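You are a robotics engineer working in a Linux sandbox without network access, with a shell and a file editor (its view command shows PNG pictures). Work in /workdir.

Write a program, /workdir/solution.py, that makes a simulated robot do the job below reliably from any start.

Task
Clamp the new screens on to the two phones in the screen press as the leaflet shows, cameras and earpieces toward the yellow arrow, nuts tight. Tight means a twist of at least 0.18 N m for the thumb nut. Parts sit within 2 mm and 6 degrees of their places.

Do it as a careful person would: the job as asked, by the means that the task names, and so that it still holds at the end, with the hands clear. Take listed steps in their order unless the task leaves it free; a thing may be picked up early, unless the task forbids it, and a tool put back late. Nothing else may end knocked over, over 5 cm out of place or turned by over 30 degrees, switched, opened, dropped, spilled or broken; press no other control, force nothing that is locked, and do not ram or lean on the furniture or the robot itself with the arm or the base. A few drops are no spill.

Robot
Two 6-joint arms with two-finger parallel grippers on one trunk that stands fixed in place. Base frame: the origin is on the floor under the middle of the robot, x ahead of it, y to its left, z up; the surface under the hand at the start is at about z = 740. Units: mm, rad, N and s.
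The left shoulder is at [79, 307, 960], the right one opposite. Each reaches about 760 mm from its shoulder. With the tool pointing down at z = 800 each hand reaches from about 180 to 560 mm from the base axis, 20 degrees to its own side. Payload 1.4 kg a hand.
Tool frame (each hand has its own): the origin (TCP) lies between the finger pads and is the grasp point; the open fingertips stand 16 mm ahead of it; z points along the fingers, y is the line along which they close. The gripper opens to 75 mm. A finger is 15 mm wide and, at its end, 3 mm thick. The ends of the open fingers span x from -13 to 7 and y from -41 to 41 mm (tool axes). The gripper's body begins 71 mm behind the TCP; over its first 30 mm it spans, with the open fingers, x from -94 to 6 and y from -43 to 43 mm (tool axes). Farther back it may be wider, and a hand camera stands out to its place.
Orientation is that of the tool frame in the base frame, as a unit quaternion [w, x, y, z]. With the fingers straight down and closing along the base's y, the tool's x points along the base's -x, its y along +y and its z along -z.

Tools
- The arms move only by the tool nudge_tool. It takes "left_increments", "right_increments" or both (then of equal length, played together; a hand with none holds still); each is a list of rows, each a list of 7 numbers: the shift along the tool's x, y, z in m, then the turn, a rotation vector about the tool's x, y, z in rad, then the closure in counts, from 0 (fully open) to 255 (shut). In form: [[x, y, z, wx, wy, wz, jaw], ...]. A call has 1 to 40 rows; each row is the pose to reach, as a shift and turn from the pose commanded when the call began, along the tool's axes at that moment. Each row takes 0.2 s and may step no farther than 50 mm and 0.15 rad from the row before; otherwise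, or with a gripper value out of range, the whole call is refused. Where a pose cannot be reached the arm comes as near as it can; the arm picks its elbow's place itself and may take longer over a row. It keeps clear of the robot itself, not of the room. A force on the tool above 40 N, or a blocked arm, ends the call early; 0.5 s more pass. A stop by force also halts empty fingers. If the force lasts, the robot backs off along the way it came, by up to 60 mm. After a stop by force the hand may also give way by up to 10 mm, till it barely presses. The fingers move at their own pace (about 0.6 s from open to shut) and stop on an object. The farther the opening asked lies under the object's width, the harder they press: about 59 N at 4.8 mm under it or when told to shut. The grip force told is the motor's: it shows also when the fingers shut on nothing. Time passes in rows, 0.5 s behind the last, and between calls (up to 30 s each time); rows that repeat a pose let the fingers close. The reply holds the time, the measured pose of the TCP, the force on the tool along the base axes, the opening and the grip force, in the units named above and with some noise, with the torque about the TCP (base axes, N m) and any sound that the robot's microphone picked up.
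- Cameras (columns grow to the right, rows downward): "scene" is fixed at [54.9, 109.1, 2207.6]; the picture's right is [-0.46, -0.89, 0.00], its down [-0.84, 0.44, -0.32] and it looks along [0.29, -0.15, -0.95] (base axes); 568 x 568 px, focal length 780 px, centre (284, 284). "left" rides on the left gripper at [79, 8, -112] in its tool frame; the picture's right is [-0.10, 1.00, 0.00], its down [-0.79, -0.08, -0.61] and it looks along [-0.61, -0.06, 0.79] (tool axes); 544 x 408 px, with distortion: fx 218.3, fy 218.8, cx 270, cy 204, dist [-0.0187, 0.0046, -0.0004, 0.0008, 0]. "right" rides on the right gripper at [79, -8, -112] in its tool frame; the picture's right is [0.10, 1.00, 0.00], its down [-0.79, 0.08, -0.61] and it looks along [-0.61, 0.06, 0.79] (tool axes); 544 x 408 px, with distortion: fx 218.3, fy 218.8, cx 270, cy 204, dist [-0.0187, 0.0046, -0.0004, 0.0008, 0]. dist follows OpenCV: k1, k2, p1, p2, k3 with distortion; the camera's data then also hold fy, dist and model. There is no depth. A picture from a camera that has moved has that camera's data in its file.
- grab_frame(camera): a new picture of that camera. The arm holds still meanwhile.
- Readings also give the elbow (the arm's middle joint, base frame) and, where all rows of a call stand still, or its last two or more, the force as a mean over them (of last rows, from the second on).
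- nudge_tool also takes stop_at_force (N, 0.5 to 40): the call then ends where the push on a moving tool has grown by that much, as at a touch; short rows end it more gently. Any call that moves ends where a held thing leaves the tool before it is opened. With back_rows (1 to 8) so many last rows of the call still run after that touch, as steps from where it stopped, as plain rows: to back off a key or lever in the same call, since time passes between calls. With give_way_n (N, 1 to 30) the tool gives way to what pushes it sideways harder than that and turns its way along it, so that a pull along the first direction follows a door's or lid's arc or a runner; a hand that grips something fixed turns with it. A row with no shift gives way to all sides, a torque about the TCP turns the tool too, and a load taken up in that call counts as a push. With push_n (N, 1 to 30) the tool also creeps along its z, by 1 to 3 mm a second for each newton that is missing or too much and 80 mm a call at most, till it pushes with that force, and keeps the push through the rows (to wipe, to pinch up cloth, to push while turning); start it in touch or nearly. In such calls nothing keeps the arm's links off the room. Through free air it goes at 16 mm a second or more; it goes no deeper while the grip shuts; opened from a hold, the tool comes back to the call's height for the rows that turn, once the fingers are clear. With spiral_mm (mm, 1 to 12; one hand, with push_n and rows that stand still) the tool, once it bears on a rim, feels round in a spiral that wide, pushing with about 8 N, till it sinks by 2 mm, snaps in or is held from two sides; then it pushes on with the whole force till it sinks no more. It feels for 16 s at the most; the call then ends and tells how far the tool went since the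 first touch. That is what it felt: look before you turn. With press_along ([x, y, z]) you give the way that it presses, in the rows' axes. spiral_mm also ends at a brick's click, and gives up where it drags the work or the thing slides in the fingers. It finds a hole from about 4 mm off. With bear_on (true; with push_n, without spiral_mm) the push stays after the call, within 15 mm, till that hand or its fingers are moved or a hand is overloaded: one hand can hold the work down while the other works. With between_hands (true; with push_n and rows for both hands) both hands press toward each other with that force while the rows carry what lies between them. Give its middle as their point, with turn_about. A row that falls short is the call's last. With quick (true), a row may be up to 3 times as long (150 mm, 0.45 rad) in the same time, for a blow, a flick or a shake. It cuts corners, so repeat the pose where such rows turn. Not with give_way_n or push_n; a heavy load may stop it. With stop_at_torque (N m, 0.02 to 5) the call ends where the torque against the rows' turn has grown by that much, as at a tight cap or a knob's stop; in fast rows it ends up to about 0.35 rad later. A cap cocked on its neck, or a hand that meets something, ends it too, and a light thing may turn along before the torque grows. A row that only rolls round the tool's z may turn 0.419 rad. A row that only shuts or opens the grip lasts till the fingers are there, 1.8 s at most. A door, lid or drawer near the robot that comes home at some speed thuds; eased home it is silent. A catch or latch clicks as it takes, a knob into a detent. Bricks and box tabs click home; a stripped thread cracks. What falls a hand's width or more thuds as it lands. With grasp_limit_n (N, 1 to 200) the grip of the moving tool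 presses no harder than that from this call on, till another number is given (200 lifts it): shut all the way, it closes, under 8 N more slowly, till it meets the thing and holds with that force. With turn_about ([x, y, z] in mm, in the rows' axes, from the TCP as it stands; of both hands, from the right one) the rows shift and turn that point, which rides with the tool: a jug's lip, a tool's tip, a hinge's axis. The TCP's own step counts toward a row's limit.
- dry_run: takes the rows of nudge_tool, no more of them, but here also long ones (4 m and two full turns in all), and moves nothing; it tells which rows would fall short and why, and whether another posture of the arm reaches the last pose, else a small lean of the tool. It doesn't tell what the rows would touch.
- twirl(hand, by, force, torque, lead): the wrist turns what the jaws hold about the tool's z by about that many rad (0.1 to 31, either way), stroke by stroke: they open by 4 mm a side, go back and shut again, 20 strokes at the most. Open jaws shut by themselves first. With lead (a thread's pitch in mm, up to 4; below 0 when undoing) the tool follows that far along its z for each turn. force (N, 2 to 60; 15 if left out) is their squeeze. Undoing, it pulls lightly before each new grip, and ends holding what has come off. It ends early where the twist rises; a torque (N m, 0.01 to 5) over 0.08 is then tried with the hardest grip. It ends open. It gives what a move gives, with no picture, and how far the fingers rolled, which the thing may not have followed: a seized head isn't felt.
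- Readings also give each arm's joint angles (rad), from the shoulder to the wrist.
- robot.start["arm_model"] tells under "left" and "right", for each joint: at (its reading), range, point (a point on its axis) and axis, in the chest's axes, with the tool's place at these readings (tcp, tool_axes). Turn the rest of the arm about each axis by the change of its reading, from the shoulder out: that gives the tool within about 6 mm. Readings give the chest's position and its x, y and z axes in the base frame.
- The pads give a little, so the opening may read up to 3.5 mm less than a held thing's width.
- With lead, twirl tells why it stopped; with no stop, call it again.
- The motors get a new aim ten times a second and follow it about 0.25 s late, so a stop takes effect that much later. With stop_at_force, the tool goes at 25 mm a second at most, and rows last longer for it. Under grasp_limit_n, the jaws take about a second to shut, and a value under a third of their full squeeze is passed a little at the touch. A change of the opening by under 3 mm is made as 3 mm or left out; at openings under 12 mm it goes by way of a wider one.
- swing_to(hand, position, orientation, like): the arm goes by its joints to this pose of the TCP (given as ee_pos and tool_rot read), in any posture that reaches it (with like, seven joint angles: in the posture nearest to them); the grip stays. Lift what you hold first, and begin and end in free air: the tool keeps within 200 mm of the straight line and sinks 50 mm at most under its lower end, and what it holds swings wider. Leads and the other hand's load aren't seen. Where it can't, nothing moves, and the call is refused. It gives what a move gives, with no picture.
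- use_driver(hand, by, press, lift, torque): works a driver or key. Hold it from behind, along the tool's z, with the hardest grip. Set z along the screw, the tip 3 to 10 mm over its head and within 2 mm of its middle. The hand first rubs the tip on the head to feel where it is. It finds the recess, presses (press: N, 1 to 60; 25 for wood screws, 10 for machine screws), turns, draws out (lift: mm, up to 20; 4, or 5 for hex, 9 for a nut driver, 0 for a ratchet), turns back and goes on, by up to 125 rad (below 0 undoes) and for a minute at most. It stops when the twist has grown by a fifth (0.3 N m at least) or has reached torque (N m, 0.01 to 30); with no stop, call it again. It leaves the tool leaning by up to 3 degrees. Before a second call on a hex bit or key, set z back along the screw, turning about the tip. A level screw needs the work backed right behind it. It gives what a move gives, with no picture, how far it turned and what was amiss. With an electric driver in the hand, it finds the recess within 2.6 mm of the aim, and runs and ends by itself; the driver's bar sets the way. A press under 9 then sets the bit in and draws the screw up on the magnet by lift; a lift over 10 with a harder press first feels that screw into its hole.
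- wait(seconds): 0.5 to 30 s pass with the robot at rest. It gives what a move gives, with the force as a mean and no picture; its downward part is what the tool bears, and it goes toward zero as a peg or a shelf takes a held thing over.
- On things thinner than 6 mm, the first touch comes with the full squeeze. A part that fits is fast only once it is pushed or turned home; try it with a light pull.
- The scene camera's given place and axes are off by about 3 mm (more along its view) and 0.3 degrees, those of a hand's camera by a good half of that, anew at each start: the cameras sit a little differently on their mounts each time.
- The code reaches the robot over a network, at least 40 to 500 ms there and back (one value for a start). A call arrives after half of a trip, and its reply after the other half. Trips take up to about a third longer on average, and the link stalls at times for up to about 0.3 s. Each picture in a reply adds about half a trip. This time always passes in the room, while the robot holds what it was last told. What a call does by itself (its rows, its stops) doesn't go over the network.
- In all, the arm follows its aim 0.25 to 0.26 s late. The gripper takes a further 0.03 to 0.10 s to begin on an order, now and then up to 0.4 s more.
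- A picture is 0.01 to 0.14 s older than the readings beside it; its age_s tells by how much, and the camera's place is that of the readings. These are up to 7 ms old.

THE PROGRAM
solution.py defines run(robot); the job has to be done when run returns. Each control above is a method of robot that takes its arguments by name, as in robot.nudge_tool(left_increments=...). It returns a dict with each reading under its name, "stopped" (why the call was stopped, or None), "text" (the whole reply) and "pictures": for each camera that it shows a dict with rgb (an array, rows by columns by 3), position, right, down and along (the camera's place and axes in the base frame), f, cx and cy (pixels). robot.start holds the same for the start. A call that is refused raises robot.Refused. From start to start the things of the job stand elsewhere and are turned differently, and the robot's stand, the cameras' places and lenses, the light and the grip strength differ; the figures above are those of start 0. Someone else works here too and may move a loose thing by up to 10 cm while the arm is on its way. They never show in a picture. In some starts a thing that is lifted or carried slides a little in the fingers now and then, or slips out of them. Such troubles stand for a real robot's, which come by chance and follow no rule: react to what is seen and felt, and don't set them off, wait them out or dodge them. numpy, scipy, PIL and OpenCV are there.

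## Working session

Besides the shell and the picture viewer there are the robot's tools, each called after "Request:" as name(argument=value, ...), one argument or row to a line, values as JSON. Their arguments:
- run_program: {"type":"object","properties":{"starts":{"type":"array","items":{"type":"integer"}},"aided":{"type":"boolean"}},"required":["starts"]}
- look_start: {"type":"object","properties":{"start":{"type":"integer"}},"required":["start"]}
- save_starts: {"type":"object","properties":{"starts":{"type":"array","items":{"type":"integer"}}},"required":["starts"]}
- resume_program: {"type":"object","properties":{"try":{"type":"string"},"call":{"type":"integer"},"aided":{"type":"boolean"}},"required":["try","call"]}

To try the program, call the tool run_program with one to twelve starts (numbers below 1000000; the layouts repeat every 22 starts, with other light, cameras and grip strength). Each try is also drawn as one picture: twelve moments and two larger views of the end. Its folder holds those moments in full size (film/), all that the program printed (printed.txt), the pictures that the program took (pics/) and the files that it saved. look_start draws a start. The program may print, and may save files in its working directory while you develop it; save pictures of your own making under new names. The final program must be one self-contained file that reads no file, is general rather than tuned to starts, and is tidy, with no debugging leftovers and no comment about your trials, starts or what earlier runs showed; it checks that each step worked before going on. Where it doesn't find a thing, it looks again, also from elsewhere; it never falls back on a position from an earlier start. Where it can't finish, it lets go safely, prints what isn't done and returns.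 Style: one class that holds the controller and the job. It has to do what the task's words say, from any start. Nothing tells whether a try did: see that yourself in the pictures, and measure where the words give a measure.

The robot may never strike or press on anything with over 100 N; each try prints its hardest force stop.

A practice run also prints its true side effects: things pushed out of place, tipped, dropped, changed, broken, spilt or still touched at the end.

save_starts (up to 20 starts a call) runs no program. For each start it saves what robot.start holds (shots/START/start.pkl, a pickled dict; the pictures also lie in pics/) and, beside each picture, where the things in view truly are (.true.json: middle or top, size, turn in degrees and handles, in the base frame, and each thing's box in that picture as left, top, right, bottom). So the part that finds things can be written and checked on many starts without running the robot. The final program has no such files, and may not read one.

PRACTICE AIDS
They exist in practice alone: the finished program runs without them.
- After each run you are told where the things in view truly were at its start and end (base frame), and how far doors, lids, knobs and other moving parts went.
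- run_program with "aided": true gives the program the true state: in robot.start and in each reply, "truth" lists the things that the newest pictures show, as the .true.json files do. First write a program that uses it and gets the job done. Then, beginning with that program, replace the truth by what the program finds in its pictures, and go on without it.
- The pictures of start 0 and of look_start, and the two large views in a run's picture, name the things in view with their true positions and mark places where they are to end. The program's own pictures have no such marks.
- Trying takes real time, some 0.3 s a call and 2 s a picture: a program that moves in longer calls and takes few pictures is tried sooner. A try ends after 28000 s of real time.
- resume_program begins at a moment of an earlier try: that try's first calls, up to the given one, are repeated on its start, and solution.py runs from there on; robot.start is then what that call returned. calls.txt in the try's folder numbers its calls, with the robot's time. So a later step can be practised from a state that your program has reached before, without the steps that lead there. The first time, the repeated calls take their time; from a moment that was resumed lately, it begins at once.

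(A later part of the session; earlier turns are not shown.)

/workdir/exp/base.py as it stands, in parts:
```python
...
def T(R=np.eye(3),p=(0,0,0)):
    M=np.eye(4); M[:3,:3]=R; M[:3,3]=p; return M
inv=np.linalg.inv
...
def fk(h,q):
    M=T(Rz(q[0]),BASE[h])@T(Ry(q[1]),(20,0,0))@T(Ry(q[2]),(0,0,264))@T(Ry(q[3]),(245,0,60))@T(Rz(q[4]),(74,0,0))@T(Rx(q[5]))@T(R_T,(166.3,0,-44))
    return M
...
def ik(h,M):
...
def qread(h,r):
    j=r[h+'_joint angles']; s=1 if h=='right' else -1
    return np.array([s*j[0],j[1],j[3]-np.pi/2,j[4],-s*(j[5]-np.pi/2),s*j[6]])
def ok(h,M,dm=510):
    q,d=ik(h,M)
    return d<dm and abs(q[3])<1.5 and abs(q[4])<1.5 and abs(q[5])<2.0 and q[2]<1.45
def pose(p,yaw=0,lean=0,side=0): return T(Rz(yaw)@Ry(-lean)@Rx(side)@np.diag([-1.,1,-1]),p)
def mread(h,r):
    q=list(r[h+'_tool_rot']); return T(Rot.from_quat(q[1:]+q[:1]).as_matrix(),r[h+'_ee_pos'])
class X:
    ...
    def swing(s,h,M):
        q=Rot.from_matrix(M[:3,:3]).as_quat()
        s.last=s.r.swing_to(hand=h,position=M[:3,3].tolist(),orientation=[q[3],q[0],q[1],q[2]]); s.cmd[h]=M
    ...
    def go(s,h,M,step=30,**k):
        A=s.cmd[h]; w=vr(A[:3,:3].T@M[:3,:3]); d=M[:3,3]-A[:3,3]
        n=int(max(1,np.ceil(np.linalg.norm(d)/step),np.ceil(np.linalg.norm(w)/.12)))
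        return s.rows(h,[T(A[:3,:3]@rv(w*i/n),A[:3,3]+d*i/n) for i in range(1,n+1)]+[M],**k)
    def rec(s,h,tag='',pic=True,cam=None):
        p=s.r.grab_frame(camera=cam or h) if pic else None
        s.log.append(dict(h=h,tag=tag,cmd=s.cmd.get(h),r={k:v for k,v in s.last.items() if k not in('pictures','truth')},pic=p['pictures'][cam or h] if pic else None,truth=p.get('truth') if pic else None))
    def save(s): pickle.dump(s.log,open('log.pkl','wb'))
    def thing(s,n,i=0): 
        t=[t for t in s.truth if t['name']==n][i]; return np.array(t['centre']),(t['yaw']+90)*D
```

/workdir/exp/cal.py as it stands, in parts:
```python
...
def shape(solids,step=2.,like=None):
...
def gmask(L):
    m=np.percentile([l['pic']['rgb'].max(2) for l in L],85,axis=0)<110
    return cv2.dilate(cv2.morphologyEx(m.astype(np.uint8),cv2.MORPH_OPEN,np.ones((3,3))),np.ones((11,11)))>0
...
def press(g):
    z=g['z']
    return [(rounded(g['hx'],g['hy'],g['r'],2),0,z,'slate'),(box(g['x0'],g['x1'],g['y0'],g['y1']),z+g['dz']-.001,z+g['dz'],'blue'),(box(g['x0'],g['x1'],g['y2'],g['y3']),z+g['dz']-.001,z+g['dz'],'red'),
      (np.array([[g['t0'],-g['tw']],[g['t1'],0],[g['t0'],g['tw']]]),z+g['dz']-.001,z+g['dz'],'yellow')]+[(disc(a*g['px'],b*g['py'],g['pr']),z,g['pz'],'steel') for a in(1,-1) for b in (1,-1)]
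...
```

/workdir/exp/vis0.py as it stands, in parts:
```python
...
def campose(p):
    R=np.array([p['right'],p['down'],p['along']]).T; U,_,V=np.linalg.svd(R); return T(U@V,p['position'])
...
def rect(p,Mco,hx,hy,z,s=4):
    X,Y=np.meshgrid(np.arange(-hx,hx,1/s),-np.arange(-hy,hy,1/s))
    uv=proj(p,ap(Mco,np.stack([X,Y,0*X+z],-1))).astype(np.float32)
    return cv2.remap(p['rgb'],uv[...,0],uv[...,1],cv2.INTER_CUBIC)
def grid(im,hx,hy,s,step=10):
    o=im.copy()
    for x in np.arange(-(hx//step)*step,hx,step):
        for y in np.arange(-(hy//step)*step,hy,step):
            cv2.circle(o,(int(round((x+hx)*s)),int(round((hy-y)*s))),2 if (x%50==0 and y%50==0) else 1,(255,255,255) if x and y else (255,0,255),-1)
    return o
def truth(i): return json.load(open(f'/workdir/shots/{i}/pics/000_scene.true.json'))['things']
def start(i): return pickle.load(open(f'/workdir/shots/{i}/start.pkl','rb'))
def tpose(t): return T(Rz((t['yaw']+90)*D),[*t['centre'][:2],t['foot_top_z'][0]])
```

```bash
cd /workdir; python3 -c "
from exp.cal import *
np.set_printoptions(precision=1)
L=pickle.load(open('runs/005_start12/log.pkl','rb'))
e=np.array([qread('right',l['r'])-ik('right',l['cmd'])[0] for l in L])*1000
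print(e[:18].min(0),e[:18].max(0)); print(e[-18:].min(0),e[-18:].max(0))
np.set_printoptions(precision=4)
print(np.mean([lg(inv(mread('right',l['r']))@fk('right',qread('right',l['r']))) for l in L],0))
for h in ('left','right'): print(np.mean([lg(inv(mread(h,start(i)))@campose(start(i)['pictures'][h])) for i in range(22)],0))
"
cat > exp/e3.py <<'E'
def run(robot):
    x=X(robot)
    x.swing('left',pose([250,400,980])); x.swing('right',pose([250,-330,1000]))
    for h,y in (('right',-260),('left',130)):
        for p,lean in (((240,y,1020),0),((390,y,1000),5),((510,y,1000),22)):
            M=pose(p,0,lean*D); print(ok(h,M)); x.go(h,M); x.rec(h,'survey')
        names=[('screen press',0),('red phone mould',0),('screenless red phone',0),('white phone screen',0),('pressure bar',1)] if h=='right' else [('blue phone mould',0),('black phone screen',0),('screenless blue phone',0),('pressure pad',0)]
        for n,i in names:
            c,yaw=x.thing(n,i); yaw=(yaw+1)%np.pi-1
            for lean in (0,15,25,35,40):
                M=pose([c[0]-20*np.cos(yaw),c[1]-20*np.sin(yaw),x.truth[0]['foot_top_z'][0]+110],yaw,lean*D)
                if ok(h,M,505): x.go(h,M); x.rec(h,n); break
        x.go(h,pose([230,400*np.sign(y),980]))
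    x.save()
E
cat exp/base.py exp/e3.py > solution.py
```

```text
[ -4.9 -21.2 -13.9 -17.8 -14.2 -10.8] [ 8.1 23.3 19.4 16.2 14.2 12.4]
[ -6.6 -18.5 -24.  -13.6 -11.  -12.2] [ 5.6 31.3 14.5 22.  19.2 11.9]
[-0.0701  0.0169 -0.0042 -0.0002 -0.      0.0001]
[  80.1661    7.9588 -112.3967   -0.496    -0.5475    1.6012]
[  78.9791   -7.2224 -112.3581   -0.5334   -0.4838    1.4152]
```

Request:
run_program(
  starts=[1,3,6,7,10,17],
  aided=true,
)

```text
start 1: the program ran to its end; ended at 43 s after 34 calls; force stops 0; side effects: none; picture: runs/007_start1/film.png
truly, at the start (base frame, mm): screen press middle [402.0, -222.0, 773.0], turned -108.0 degrees; blue phone mould middle [486.0, -87.0, 753.0], turned -103.0 degrees; screenless blue phone middle [365.0, 64.0, 756.0], turned -109.0 degrees; black phone screen middle [509.0, 14.0, 754.0], turned -109.0 degrees; pressure pad middle [320.0, -35.0, 746.0], turned 78.0 degrees; pressure bar middle [199.0, -189.0, 747.0], turned -14.0 degrees; red phone mould middle [381.0, -387.0, 753.0], turned -105.0 degrees; screenless red phone middle [183.0, -513.0, 756.0], turned -93.0 degrees; white phone screen middle [335.0, -520.0, 754.0], turned -93.0 degrees; pressure pad middle [212.0, -352.0, 746.0], turned 71.0 degrees; pressure bar middle [263.0, -197.0, 747.0], turned -15.0 degrees; thumb nut middle [563.0, -258.0, 750.0], turned -25.0 degrees; thumb nut middle [601.0, -141.0, 750.0], turned 163.0 degrees; thumb nut middle [615.0, -438.0, 750.0], turned 153.0 degrees; thumb nut middle [521.0, -473.0, 750.0], turned -90.0 degrees; brown parts mat middle [437.0, 39.0, 748.0], turned -109.0 degrees
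truly, at the end (base frame, mm): screen press middle [402.0, -222.0, 773.0], turned -108.0 degrees; blue phone mould middle [486.0, -87.0, 753.0], turned -103.0 degrees; screenless blue phone middle [365.0, 64.0, 756.0], turned -109.0 degrees; black phone screen middle [509.0, 14.0, 754.0], turned -109.0 degrees; pressure pad middle [320.0, -35.0, 746.0], turned 78.0 degrees; pressure bar middle [199.0, -189.0, 747.0], turned -14.0 degrees; red phone mould middle [381.0, -387.0, 753.0], turned -105.0 degrees; screenless red phone middle [183.0, -513.0, 756.0], turned -93.0 degrees; white phone screen middle [335.0, -520.0, 754.0], turned -93.0 degrees; pressure pad middle [212.0, -352.0, 746.0], turned 71.0 degrees; pressure bar middle [263.0, -197.0, 747.0], turned -15.0 degrees; thumb nut middle [563.0, -258.0, 750.0], turned -25.0 degrees; thumb nut middle [601.0, -141.0, 750.0], turned 163.0 degrees; thumb nut middle [615.0, -438.0, 750.0], turned 153.0 degrees; thumb nut middle [521.0, -473.0, 750.0], turned -90.0 degrees; beige parts mat middle [259.0, -516.0, 748.0], turned -93.0 degrees
truly, parts that move: return box inner wall turns from 90 (shut) to 0 (open) degrees: 0 at the start, 0 to 0 on the way, 0 at the end
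True
True
True
True
True
True

start 3: the program ran to its end; ended at 57 s after 34 calls; force stops 0; side effects: none; picture: runs/007_start3/film.png
truly, at the start (base frame, mm): screen press middle [451.0, -200.0, 778.0], turned -102.0 degrees; blue phone mould middle [542.0, -54.0, 757.0], turned -114.0 degrees; screenless blue phone middle [463.0, 112.0, 761.0], turned -104.0 degrees; black phone screen middle [610.0, 75.0, 759.0], turned -104.0 degrees; pressure pad middle [339.0, -16.0, 750.0], turned -80.0 degrees; pressure bar middle [256.0, -164.0, 751.0], turned -11.0 degrees; red phone mould middle [461.0, -355.0, 757.0], turned -96.0 degrees; screenless red phone middle [256.0, -435.0, 761.0], turned -103.0 degrees; white phone screen middle [404.0, -469.0, 759.0], turned -103.0 degrees; pressure pad middle [252.0, -325.0, 750.0], turned -108.0 degrees; pressure bar middle [311.0, -172.0, 751.0], turned -8.0 degrees; thumb nut middle [606.0, -212.0, 754.0], turned 142.0 degrees; thumb nut middle [596.0, -343.0, 754.0], turned -91.0 degrees; thumb nut middle [584.0, -288.0, 754.0], turned -136.0 degrees; thumb nut middle [541.0, -467.0, 754.0], turned -62.0 degrees; beige parts mat middle [330.0, -452.0, 752.0], turned -103.0 degrees
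truly, at the end (base frame, mm): screen press middle [451.0, -200.0, 778.0], turned -102.0 degrees; blue phone mould middle [542.0, -54.0, 757.0], turned -114.0 degrees; screenless blue phone middle [463.0, 112.0, 761.0], turned -104.0 degrees; black phone screen middle [610.0, 75.0, 759.0], turned -104.0 degrees; pressure pad middle [339.0, -16.0, 750.0], turned -80.0 degrees; pressure bar middle [256.0, -164.0, 751.0], turned -11.0 degrees; red phone mould middle [461.0, -355.0, 757.0], turned -96.0 degrees; screenless red phone middle [256.0, -435.0, 761.0], turned -103.0 degrees; white phone screen middle [404.0, -469.0, 759.0], turned -103.0 degrees; pressure pad middle [252.0, -325.0, 750.0], turned -108.0 degrees; pressure bar middle [311.0, -172.0, 751.0], turned -8.0 degrees; thumb nut middle [606.0, -212.0, 754.0], turned 142.0 degrees; thumb nut middle [596.0, -343.0, 754.0], turned -91.0 degrees; thumb nut middle [584.0, -288.0, 754.0], turned -136.0 degrees; thumb nut middle [541.0, -467.0, 754.0], turned -62.0 degrees; beige parts mat middle [330.0, -452.0, 752.0], turned -103.0 degrees
truly, parts that move: return box right front ear turns from 90 (shut) to 0 (open) degrees: 0 at the start, 0 to 0 on the way, 0 at the end
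True
True
True
True
True
True

start 6: the program ran to its end; ended at 46 s after 34 calls; force stops 0; side effects: none; picture: runs/007_start6/film.png
truly, at the start (base frame, mm): screen press middle [420.0, -162.0, 765.0], turned -8.0 degrees; blue phone mould middle [502.0, -5.0, 745.0], turned -96.0 degrees; screenless blue phone middle [417.0, 127.0, 748.0], turned -90.0 degrees; black phone screen middle [569.0, 128.0, 746.0], turned -90.0 degrees; pressure pad middle [314.0, 19.0, 738.0], turned -112.0 degrees; pressure bar middle [203.0, -136.0, 739.0], turned -1.0 degrees; red phone mould middle [419.0, -314.0, 745.0], turned -99.0 degrees; screenless red phone middle [247.0, -412.0, 748.0], turned -98.0 degrees; white phone screen middle [398.0, -434.0, 746.0], turned -98.0 degrees; pressure pad middle [221.0, -281.0, 738.0], turned -98.0 degrees; pressure bar middle [291.0, -128.0, 739.0], turned -1.0 degrees; thumb nut middle [579.0, -104.0, 742.0], turned -106.0 degrees; thumb nut middle [547.0, -174.0, 742.0], turned -90.0 degrees; thumb nut middle [560.0, -322.0, 742.0], turned -163.0 degrees; thumb nut middle [439.0, -530.0, 742.0], turned 34.0 degrees; beige parts mat middle [322.0, -423.0, 740.0], turned -98.0 degrees
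truly, at the end (base frame, mm): screen press middle [420.0, -162.0, 765.0], turned -8.0 degrees; blue phone mould middle [502.0, -5.0, 745.0], turned -96.0 degrees; screenless blue phone middle [417.0, 127.0, 748.0], turned -90.0 degrees; black phone screen middle [569.0, 128.0, 746.0], turned -90.0 degrees; pressure pad middle [314.0, 19.0, 738.0], turned -112.0 degrees; pressure bar middle [203.0, -136.0, 739.0], turned -1.0 degrees; red phone mould middle [419.0, -314.0, 745.0], turned -99.0 degrees; screenless red phone middle [247.0, -412.0, 748.0], turned -98.0 degrees; white phone screen middle [398.0, -434.0, 746.0], turned -98.0 degrees; pressure pad middle [221.0, -281.0, 738.0], turned -98.0 degrees; pressure bar middle [291.0, -128.0, 739.0], turned -1.0 degrees; thumb nut middle [579.0, -104.0, 742.0], turned -106.0 degrees; thumb nut middle [547.0, -174.0, 742.0], turned -90.0 degrees; thumb nut middle [560.0, -322.0, 742.0], turned -163.0 degrees; thumb nut middle [439.0, -530.0, 742.0], turned 34.0 degrees; beige parts mat middle [322.0, -423.0, 740.0], turned -98.0 degrees
truly, parts that move: return box right front ear turns from 90 (shut) to 0 (open) degrees: 0 at the start, 0 to 0 on the way, 0 at the end
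True
True
True
True
True
True

start 7: the program ran to its end; ended at 45 s after 34 calls; force stops 0; side effects: none; picture: runs/007_start7/film.png
truly, at the start (base frame, mm): screen press middle [397.0, -122.0, 771.0], turned -99.0 degrees; blue phone mould middle [510.0, 240.0, 750.0], turned 78.0 degrees; screenless blue phone middle [321.0, 164.0, 754.0], turned -99.0 degrees; black phone screen middle [471.0, 140.0, 752.0], turned -99.0 degrees; pressure pad middle [399.0, 30.0, 743.0], turned 88.0 degrees; pressure bar middle [214.0, -50.0, 744.0], turned -11.0 degrees; red phone mould middle [410.0, -269.0, 750.0], turned -98.0 degrees; screenless red phone middle [231.0, -418.0, 754.0], turned -87.0 degrees; white phone screen middle [383.0, -409.0, 752.0], turned -87.0 degrees; pressure pad middle [241.0, -247.0, 743.0], turned -99.0 degrees; pressure bar middle [265.0, -81.0, 744.0], turned -10.0 degrees; thumb nut middle [573.0, -141.0, 747.0], turned -93.0 degrees; thumb nut middle [520.0, 14.0, 747.0], turned 2.0 degrees; thumb nut middle [542.0, -219.0, 747.0], turned -146.0 degrees; thumb nut middle [527.0, -332.0, 747.0], turned 163.0 degrees; green cable box middle [351.0, 342.0, 751.0], turned -102.0 degrees
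truly, at the end (base frame, mm): screen press middle [397.0, -122.0, 771.0], turned -99.0 degrees; blue phone mould middle [510.0, 240.0, 750.0], turned 78.0 degrees; screenless blue phone middle [321.0, 164.0, 754.0], turned -99.0 degrees; black phone screen middle [471.0, 140.0, 752.0], turned -99.0 degrees; pressure pad middle [399.0, 30.0, 743.0], turned 88.0 degrees; pressure bar middle [214.0, -50.0, 744.0], turned -11.0 degrees; red phone mould middle [410.0, -269.0, 750.0], turned -98.0 degrees; screenless red phone middle [231.0, -418.0, 754.0], turned -87.0 degrees; white phone screen middle [383.0, -409.0, 752.0], turned -87.0 degrees; pressure pad middle [241.0, -247.0, 743.0], turned -99.0 degrees; pressure bar middle [265.0, -81.0, 744.0], turned -10.0 degrees; thumb nut middle [573.0, -141.0, 747.0], turned -93.0 degrees; thumb nut middle [520.0, 14.0, 747.0], turned 2.0 degrees; thumb nut middle [542.0, -219.0, 747.0], turned -146.0 degrees; thumb nut middle [527.0, -332.0, 747.0], turned 163.0 degrees; beige parts mat middle [307.0, -413.0, 745.0], turned -87.0 degrees
True
True
True
True
True
True

start 10: the program ran to its end; ended at 41 s after 34 calls; force stops 0; side effects: none; picture: runs/007_start10/film.png
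truly, at the start (base frame, mm): screen press middle [490.0, -179.0, 764.0], turned -99.0 degrees; blue phone mould middle [549.0, -40.0, 743.0], turned -101.0 degrees; screenless blue phone middle [405.0, 99.0, 747.0], turned -102.0 degrees; black phone screen middle [554.0, 66.0, 745.0], turned -102.0 degrees; pressure pad middle [341.0, -4.0, 736.0], turned -99.0 degrees; pressure bar middle [274.0, -137.0, 738.0], turned -12.0 degrees; red phone mould middle [497.0, -348.0, 743.0], turned -100.0 degrees; screenless red phone middle [351.0, -430.0, 747.0], turned -111.0 degrees; white phone screen middle [492.0, -485.0, 745.0], turned -111.0 degrees; pressure pad middle [312.0, -306.0, 736.0], turned -94.0 degrees; pressure bar middle [338.0, -146.0, 738.0], turned -6.0 degrees; thumb nut middle [707.0, 100.0, 741.0], turned -164.0 degrees; thumb nut middle [670.0, 40.0, 741.0], turned 86.0 degrees; thumb nut middle [642.0, -164.0, 741.0], turned -99.0 degrees; thumb nut middle [628.0, -242.0, 741.0], turned -113.0 degrees; return box right front ear middle [446.0, 379.0, 734.0], turned to 0.0 degrees (shut 90.0, open 0.0)
truly, at the end (base frame, mm): screen press middle [490.0, -179.0, 764.0], turned -99.0 degrees; blue phone mould middle [549.0, -40.0, 743.0], turned -101.0 degrees; screenless blue phone middle [405.0, 99.0, 747.0], turned -102.0 degrees; black phone screen middle [554.0, 66.0, 745.0], turned -102.0 degrees; pressure pad middle [341.0, -4.0, 736.0], turned -99.0 degrees; pressure bar middle [274.0, -137.0, 738.0], turned -12.0 degrees; red phone mould middle [497.0, -348.0, 743.0], turned -100.0 degrees; screenless red phone middle [351.0, -430.0, 747.0], turned -111.0 degrees; white phone screen middle [492.0, -485.0, 745.0], turned -111.0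 degrees; pressure pad middle [312.0, -306.0, 736.0], turned -94.0 degrees; pressure bar middle [338.0, -146.0, 738.0], turned -6.0 degrees; thumb nut middle [707.0, 100.0, 741.0], turned -164.0 degrees; thumb nut middle [670.0, 40.0, 741.0], turned 86.0 degrees; thumb nut middle [642.0, -164.0, 741.0], turned -99.0 degrees; thumb nut middle [628.0, -242.0, 741.0], turned -113.0 degrees; beige parts mat middle [422.0, -457.0, 738.0], turned -111.0 degrees
truly, parts that move: return box right front ear turns from 90 (shut) to 0 (open) degrees: 0 at the start, 0 to 0 on the way, 0 at the end
True
True
True
True
True
True

start 17: the program ran to its end; ended at 53 s after 34 calls; force stops 0; side effects: none; picture: runs/007_start17/film.png
truly, at the start (base frame, mm): screen press middle [508.0, -99.0, 768.0], turned -96.0 degrees; blue phone mould middle [537.0, 44.0, 748.0], turned -95.0 degrees; screenless blue phone middle [411.0, 183.0, 751.0], turned -92.0 degrees; black phone screen middle [563.0, 179.0, 749.0], turned -92.0 degrees; pressure pad middle [355.0, 76.0, 741.0], turned 87.0 degrees; pressure bar middle [308.0, -87.0, 742.0], turned -9.0 degrees; red phone mould middle [541.0, -266.0, 748.0], turned -102.0 degrees; screenless red phone middle [402.0, -380.0, 751.0], turned -100.0 degrees; white phone screen middle [552.0, -405.0, 749.0], turned -100.0 degrees; pressure pad middle [355.0, -266.0, 741.0], turned -90.0 degrees; pressure bar middle [360.0, -88.0, 742.0], turned -6.0 degrees; thumb nut middle [637.0, -196.0, 745.0], turned 104.0 degrees; thumb nut middle [684.0, 7.0, 745.0], turned -67.0 degrees; thumb nut middle [674.0, 92.0, 745.0], turned 157.0 degrees; thumb nut middle [663.0, -309.0, 745.0], turned 87.0 degrees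; brown parts mat middle [487.0, 181.0, 743.0], turned -92.0 degrees
truly, at the end (base frame, mm): screen press middle [508.0, -99.0, 768.0], turned -96.0 degrees; blue phone mould middle [537.0, 44.0, 748.0], turned -95.0 degrees; screenless blue phone middle [411.0, 183.0, 751.0], turned -92.0 degrees; black phone screen middle [563.0, 179.0, 749.0], turned -92.0 degrees; pressure pad middle [355.0, 76.0, 741.0], turned 87.0 degrees; pressure bar middle [308.0, -87.0, 742.0], turned -9.0 degrees; red phone mould middle [541.0, -266.0, 748.0], turned -102.0 degrees; screenless red phone middle [402.0, -380.0, 751.0], turned -100.0 degrees; white phone screen middle [552.0, -405.0, 749.0], turned -100.0 degrees; pressure pad middle [355.0, -266.0, 741.0], turned -90.0 degrees; pressure bar middle [360.0, -88.0, 742.0], turned -6.0 degrees; thumb nut middle [637.0, -196.0, 745.0], turned 104.0 degrees; thumb nut middle [684.0, 7.0, 745.0], turned -67.0 degrees; thumb nut middle [674.0, 92.0, 745.0], turned 157.0 degrees; thumb nut middle [663.0, -309.0, 745.0], turned 87.0 degrees; green cable box middle [433.0, 361.0, 749.0], turned -98.0 degrees
True
True
True
True
True
True
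```

```bash
cd /workdir; python3 -c "
import pickle,cv2,numpy as np
g=[]
for st,ix in ((1,[0,1,2]),(10,[3,4,5]),(17,[8,9,10]),(7,[11,12,13])):
    L=pickle.load(open(f'runs/007_start{st}/log.pkl','rb')); g+=[L[i]['pic']['rgb'] for i in ix]
cv2.imwrite('v/a.png',np.vstack([np.hstack(g[k:k+3]) for k in range(0,len(g),3)])[:,:,::-1])
"
```

```text
(no output)
```

View /workdir/v/a.png

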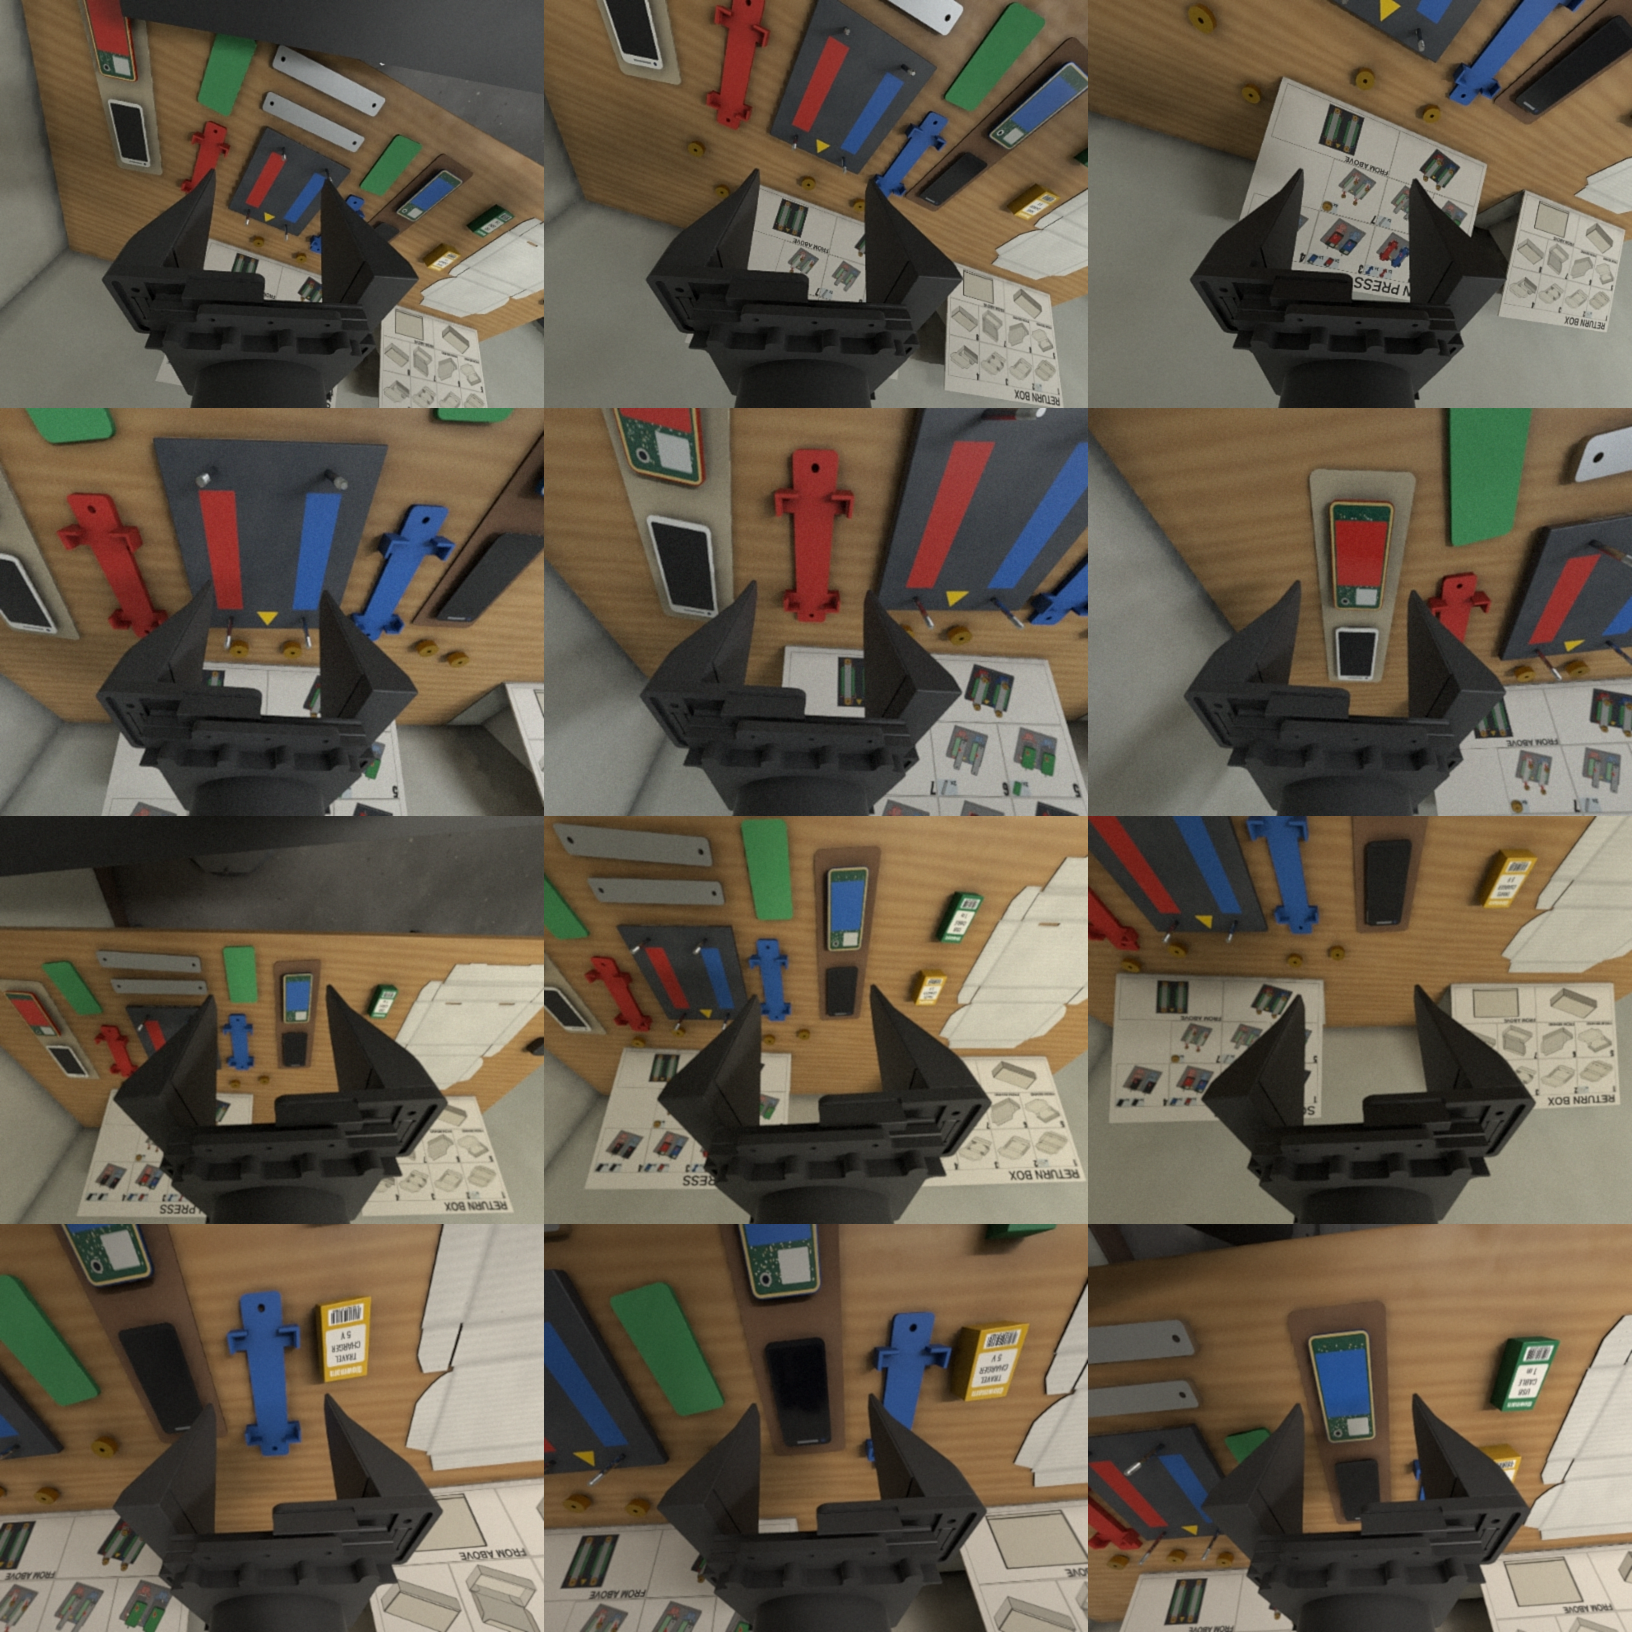

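```bash
cd /workdir; cat > exp/c6.py <<'E'
from exp.cal import *
allp=[]
for st in (1,3,6,7,10,17):
    L=pickle.load(open(f'runs/007_start{st}/log.pkl','rb'))
    for h in ('left','right'):
        ws=[];gs=[]
        for l in L:
            if l['h']!=h: continue
            im=cv2.GaussianBlur(l['pic']['rgb'].astype(np.float32),(0,0),.7)+1; u=im[...,0]/im[...,1]; v=im[...,2]/im[...,1]
            w=np.median(im[(u>1.2)&(u<1.7)&(v>.42)&(v<.78)],0); ws.append(w); gs.append(np.median(im[370:400,240:300].reshape(-1,3),0))
            allp.append((im/ws[0]*[150,110,66])[:270:2,::2].reshape(-1,3))
        print(st,h,np.mean(ws,0),np.array(ws)[:,1].round(),np.mean(gs,0), np.mean(gs,0)/ws[0]*[150,110,66])
P=np.vstack(allp); P=P[np.random.rand(len(P))<.15]; Lg=np.log(P+6); F=np.c_[Lg[:,0]-Lg[:,1],Lg[:,2]-Lg[:,1],.3*Lg.mean(1)].astype(np.float32)
im=np.full((700,1500,3),255,np.uint8)
for f,p in zip(F,P):
    for o,y in ((0,350-f[1]*230),(750,690-(f[2]/.3-2.6)*230)):
        x=int(o+300+f[0]*250)
        if 0<=x<1500 and 0<=y<700: im[int(y),x]=np.clip(p,0,255)
for t in np.arange(-1,1.6,.5):
    for o in (0,750): cv2.putText(im,'|%.1f'%t,(int(o+300+t*250),690),0,.4,(0,0,0))
    cv2.putText(im,'_%.1f'%t,(0,int(350-t*230)),0,.4,(0,0,0)); cv2.putText(im,'_%.1f'%(t+4),(760,int(690-(t+1.4)*230)),0,.4,(0,0,0))
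cv2.imwrite('v/a.png',im[:,:,::-1])
E
python3 -m exp.c6
```

```text
1 left [124.27  95.72  62.9 ] [102. 106. 105. 101.  91.  87.  78.] [31.72 31.19 29.3 ] [36.09 33.72 28.91]
1 right [105.6   82.89  54.18] [88. 87. 95. 84. 84. 58. 90. 77.] [29.36 29.72 28.09] [39.44 37.21 32.16]
3 left [131.81  98.1   59.94] [102. 105.  96.  96.  98.  99.  91.] [30.19 28.19 23.94] [33.09 30.46 25.5 ]
3 right [117.44  88.35  55.18] [90. 96. 91. 93. 83. 79. 89. 86.] [38.1  36.81 33.2 ] [47.84 45.08 39.11]
6 left [140.45 111.86  78.45] [124. 109. 115. 103. 111. 106. 113.] [36.89 37.85 38.7 ] [35.45 33.48 29.21]
6 right [114.18  93.55  65.96] [ 93.  95. 100.  81.  96.  85.  99. 100.] [38.81 41.71 43.52] [51.17 49.22 43.96]
7 left [122.12  92.92  60.34] [100.  90.  97.  91.  82.  99.  92.] [38.86 37.78 35.77] [44.66 41.73 36.36]
7 right [102.67  76.52  48.47] [78. 81. 86. 69. 81. 65. 79. 74.] [30.16 28.54 25.86] [43.07 40.07 34.4 ]
10 left [147.85 118.26  80.57] [120. 109. 126. 118. 127. 110. 117.] [35.4  36.15 35.61] [35.36 33.06 28.72]
10 right [120.7   95.38  64.4 ] [ 82. 109.  97. 101.  93.  94.  96.  91.] [38.22 39.16 38.87] [54.89 52.28 46.49]
17 left [134.88 102.52  62.71] [ 91. 105.  97. 104. 116. 111.  94.] [31.47 30.61 26.7 ] [39.6  37.07 31.77]
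17 right [121.13  91.38  53.85] [92. 92. 94. 85. 91. 99. 97. 81.] [37.75 36.5  30.73] [46.14 43.4  37.43]
```

View /workdir/v/a.png

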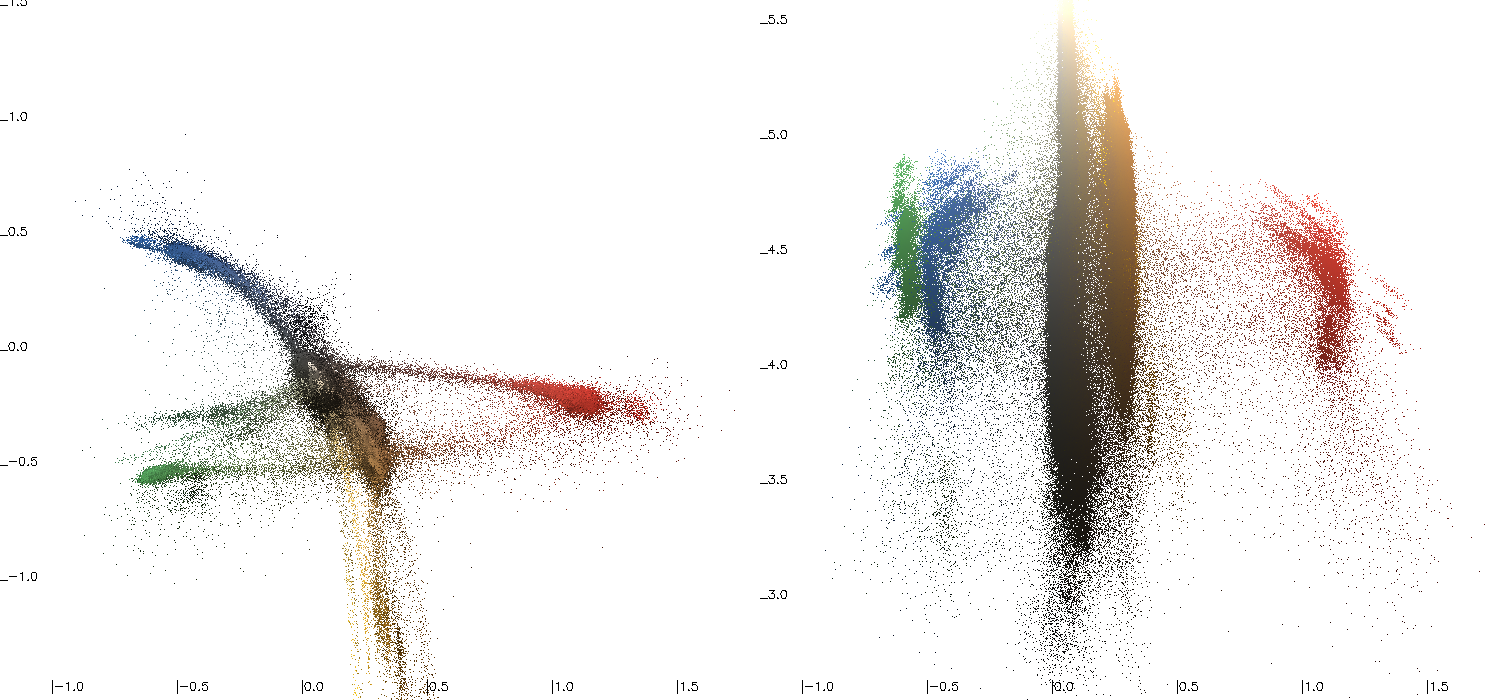

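```bash
cd /workdir; cat > exp/c7.py <<'E'
from exp.cal import *
def ray(i,u,v):
    p=start(i)['pictures']['scene']; C=campose(p); d=C[:3,:3]@[(u-284)/p['f'],(v-284)/p['f'],1]; return C[:3,3],d/np.linalg.norm(d)
def tri(rs):
    A=sum(np.eye(3)-np.outer(d,d) for o,d in rs); return np.linalg.solve(A,sum((np.eye(3)-np.outer(d,d))@o for o,d in rs))
P=tri([ray(7,397,100),ray(8,407,188),ray(6,440,233),ray(9,436,146),ray(12,436,169)]); print(P)
print(tri([ray(7,525,119),ray(8,501,199),ray(6,548,290),ray(9,551,174)]))
for a in [(8,338,498),(8,474,528),(8,337,514)]:
    o,d=ray(*a); print(o+d*(P[2]-o[2])/d[2], o+d*(-P[1]-o[1])/d[1])
# leaflet corners in starts 0 and 12 on the table plane / side view
for a in [(0,152,240),(0,336,160)]:
    o,d=ray(*a); print('foot',o+d*(740-o[2])/d[2])
for a in [(0,96,113),(0,308,28)]:
    o,d=ray(*a); print('top',o+d*(1006-o[2])/d[2])
L=pickle.load(open('runs/005_start12/log.pkl','rb')); mask=gmask(L); t=truth(12)
X=ex(lg(np.mean([inv(mread('right',l['r']))@campose(l['pic']) for l in L],0)))
dq=np.array([.85,.6,-.1,-.3,-3.15,2.3])*D; S=shape(press(G)[:4]); ims=[]
for k,a,b in [(4,-1,-1),(6,-1,-1),(6,1,-1),(6,-1,1),(44,-1,-1),(44,-1,1),(45,1,1),(39,-1,1)]:
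    p=L[k]['pic']; C=fk('right',ik('right',campose(p)@inv(X))[0]+dq)@X
    M,n,e=fit(p,S,inv(C)@tpose(t[0]),mask,(5,3,2,1.5)); c=inv(M)[:3,3]-[80*a,46*b,0]; u=np.array([-c[1],c[0],0]); u/=np.linalg.norm(u)
    F=T(np.c_[u,[0,0,1],np.cross(u,[0,0,1])],[80*a,46*b,40]); ims.append(grid(rect(p,M@F,8,30,0,12),8,30,12,2)); print(k,round(e,2),'elev',np.arctan2(c[2]-60,np.hypot(*c[:2]))/D)
cv2.imwrite('v/a.png',np.hstack(ims)[:,:,::-1])
E
python3 -m exp.c7
```

```text
[ 161.98 -437.1   848.99]
[ -69.03 -424.58  866.99]
[168.34 428.34 848.99] [167.46 437.1  866.1 ]
[-69.96 426.31 848.99] [-67.11 437.1  870.  ]
[164.06 458.41 848.99] [166.14 437.1  805.38]
foot [707.83  69.53 740.  ]
foot [ 693.77 -348.48  740.  ]
top [ 854.74   64.08 1006.  ]
top [ 838.83 -350.64 1006.  ]
4 0.15 elev 63.73479367619188
6 0.12 elev 52.46050630249376
6 0.12 elev 44.58529941881323
6 0.12 elev 34.83041526265246
44 0.15 elev 46.40804743384795
44 0.15 elev 35.77542353931688
45 0.22 elev 45.50133636309398
39 0.14 elev 29.240228156197237
```

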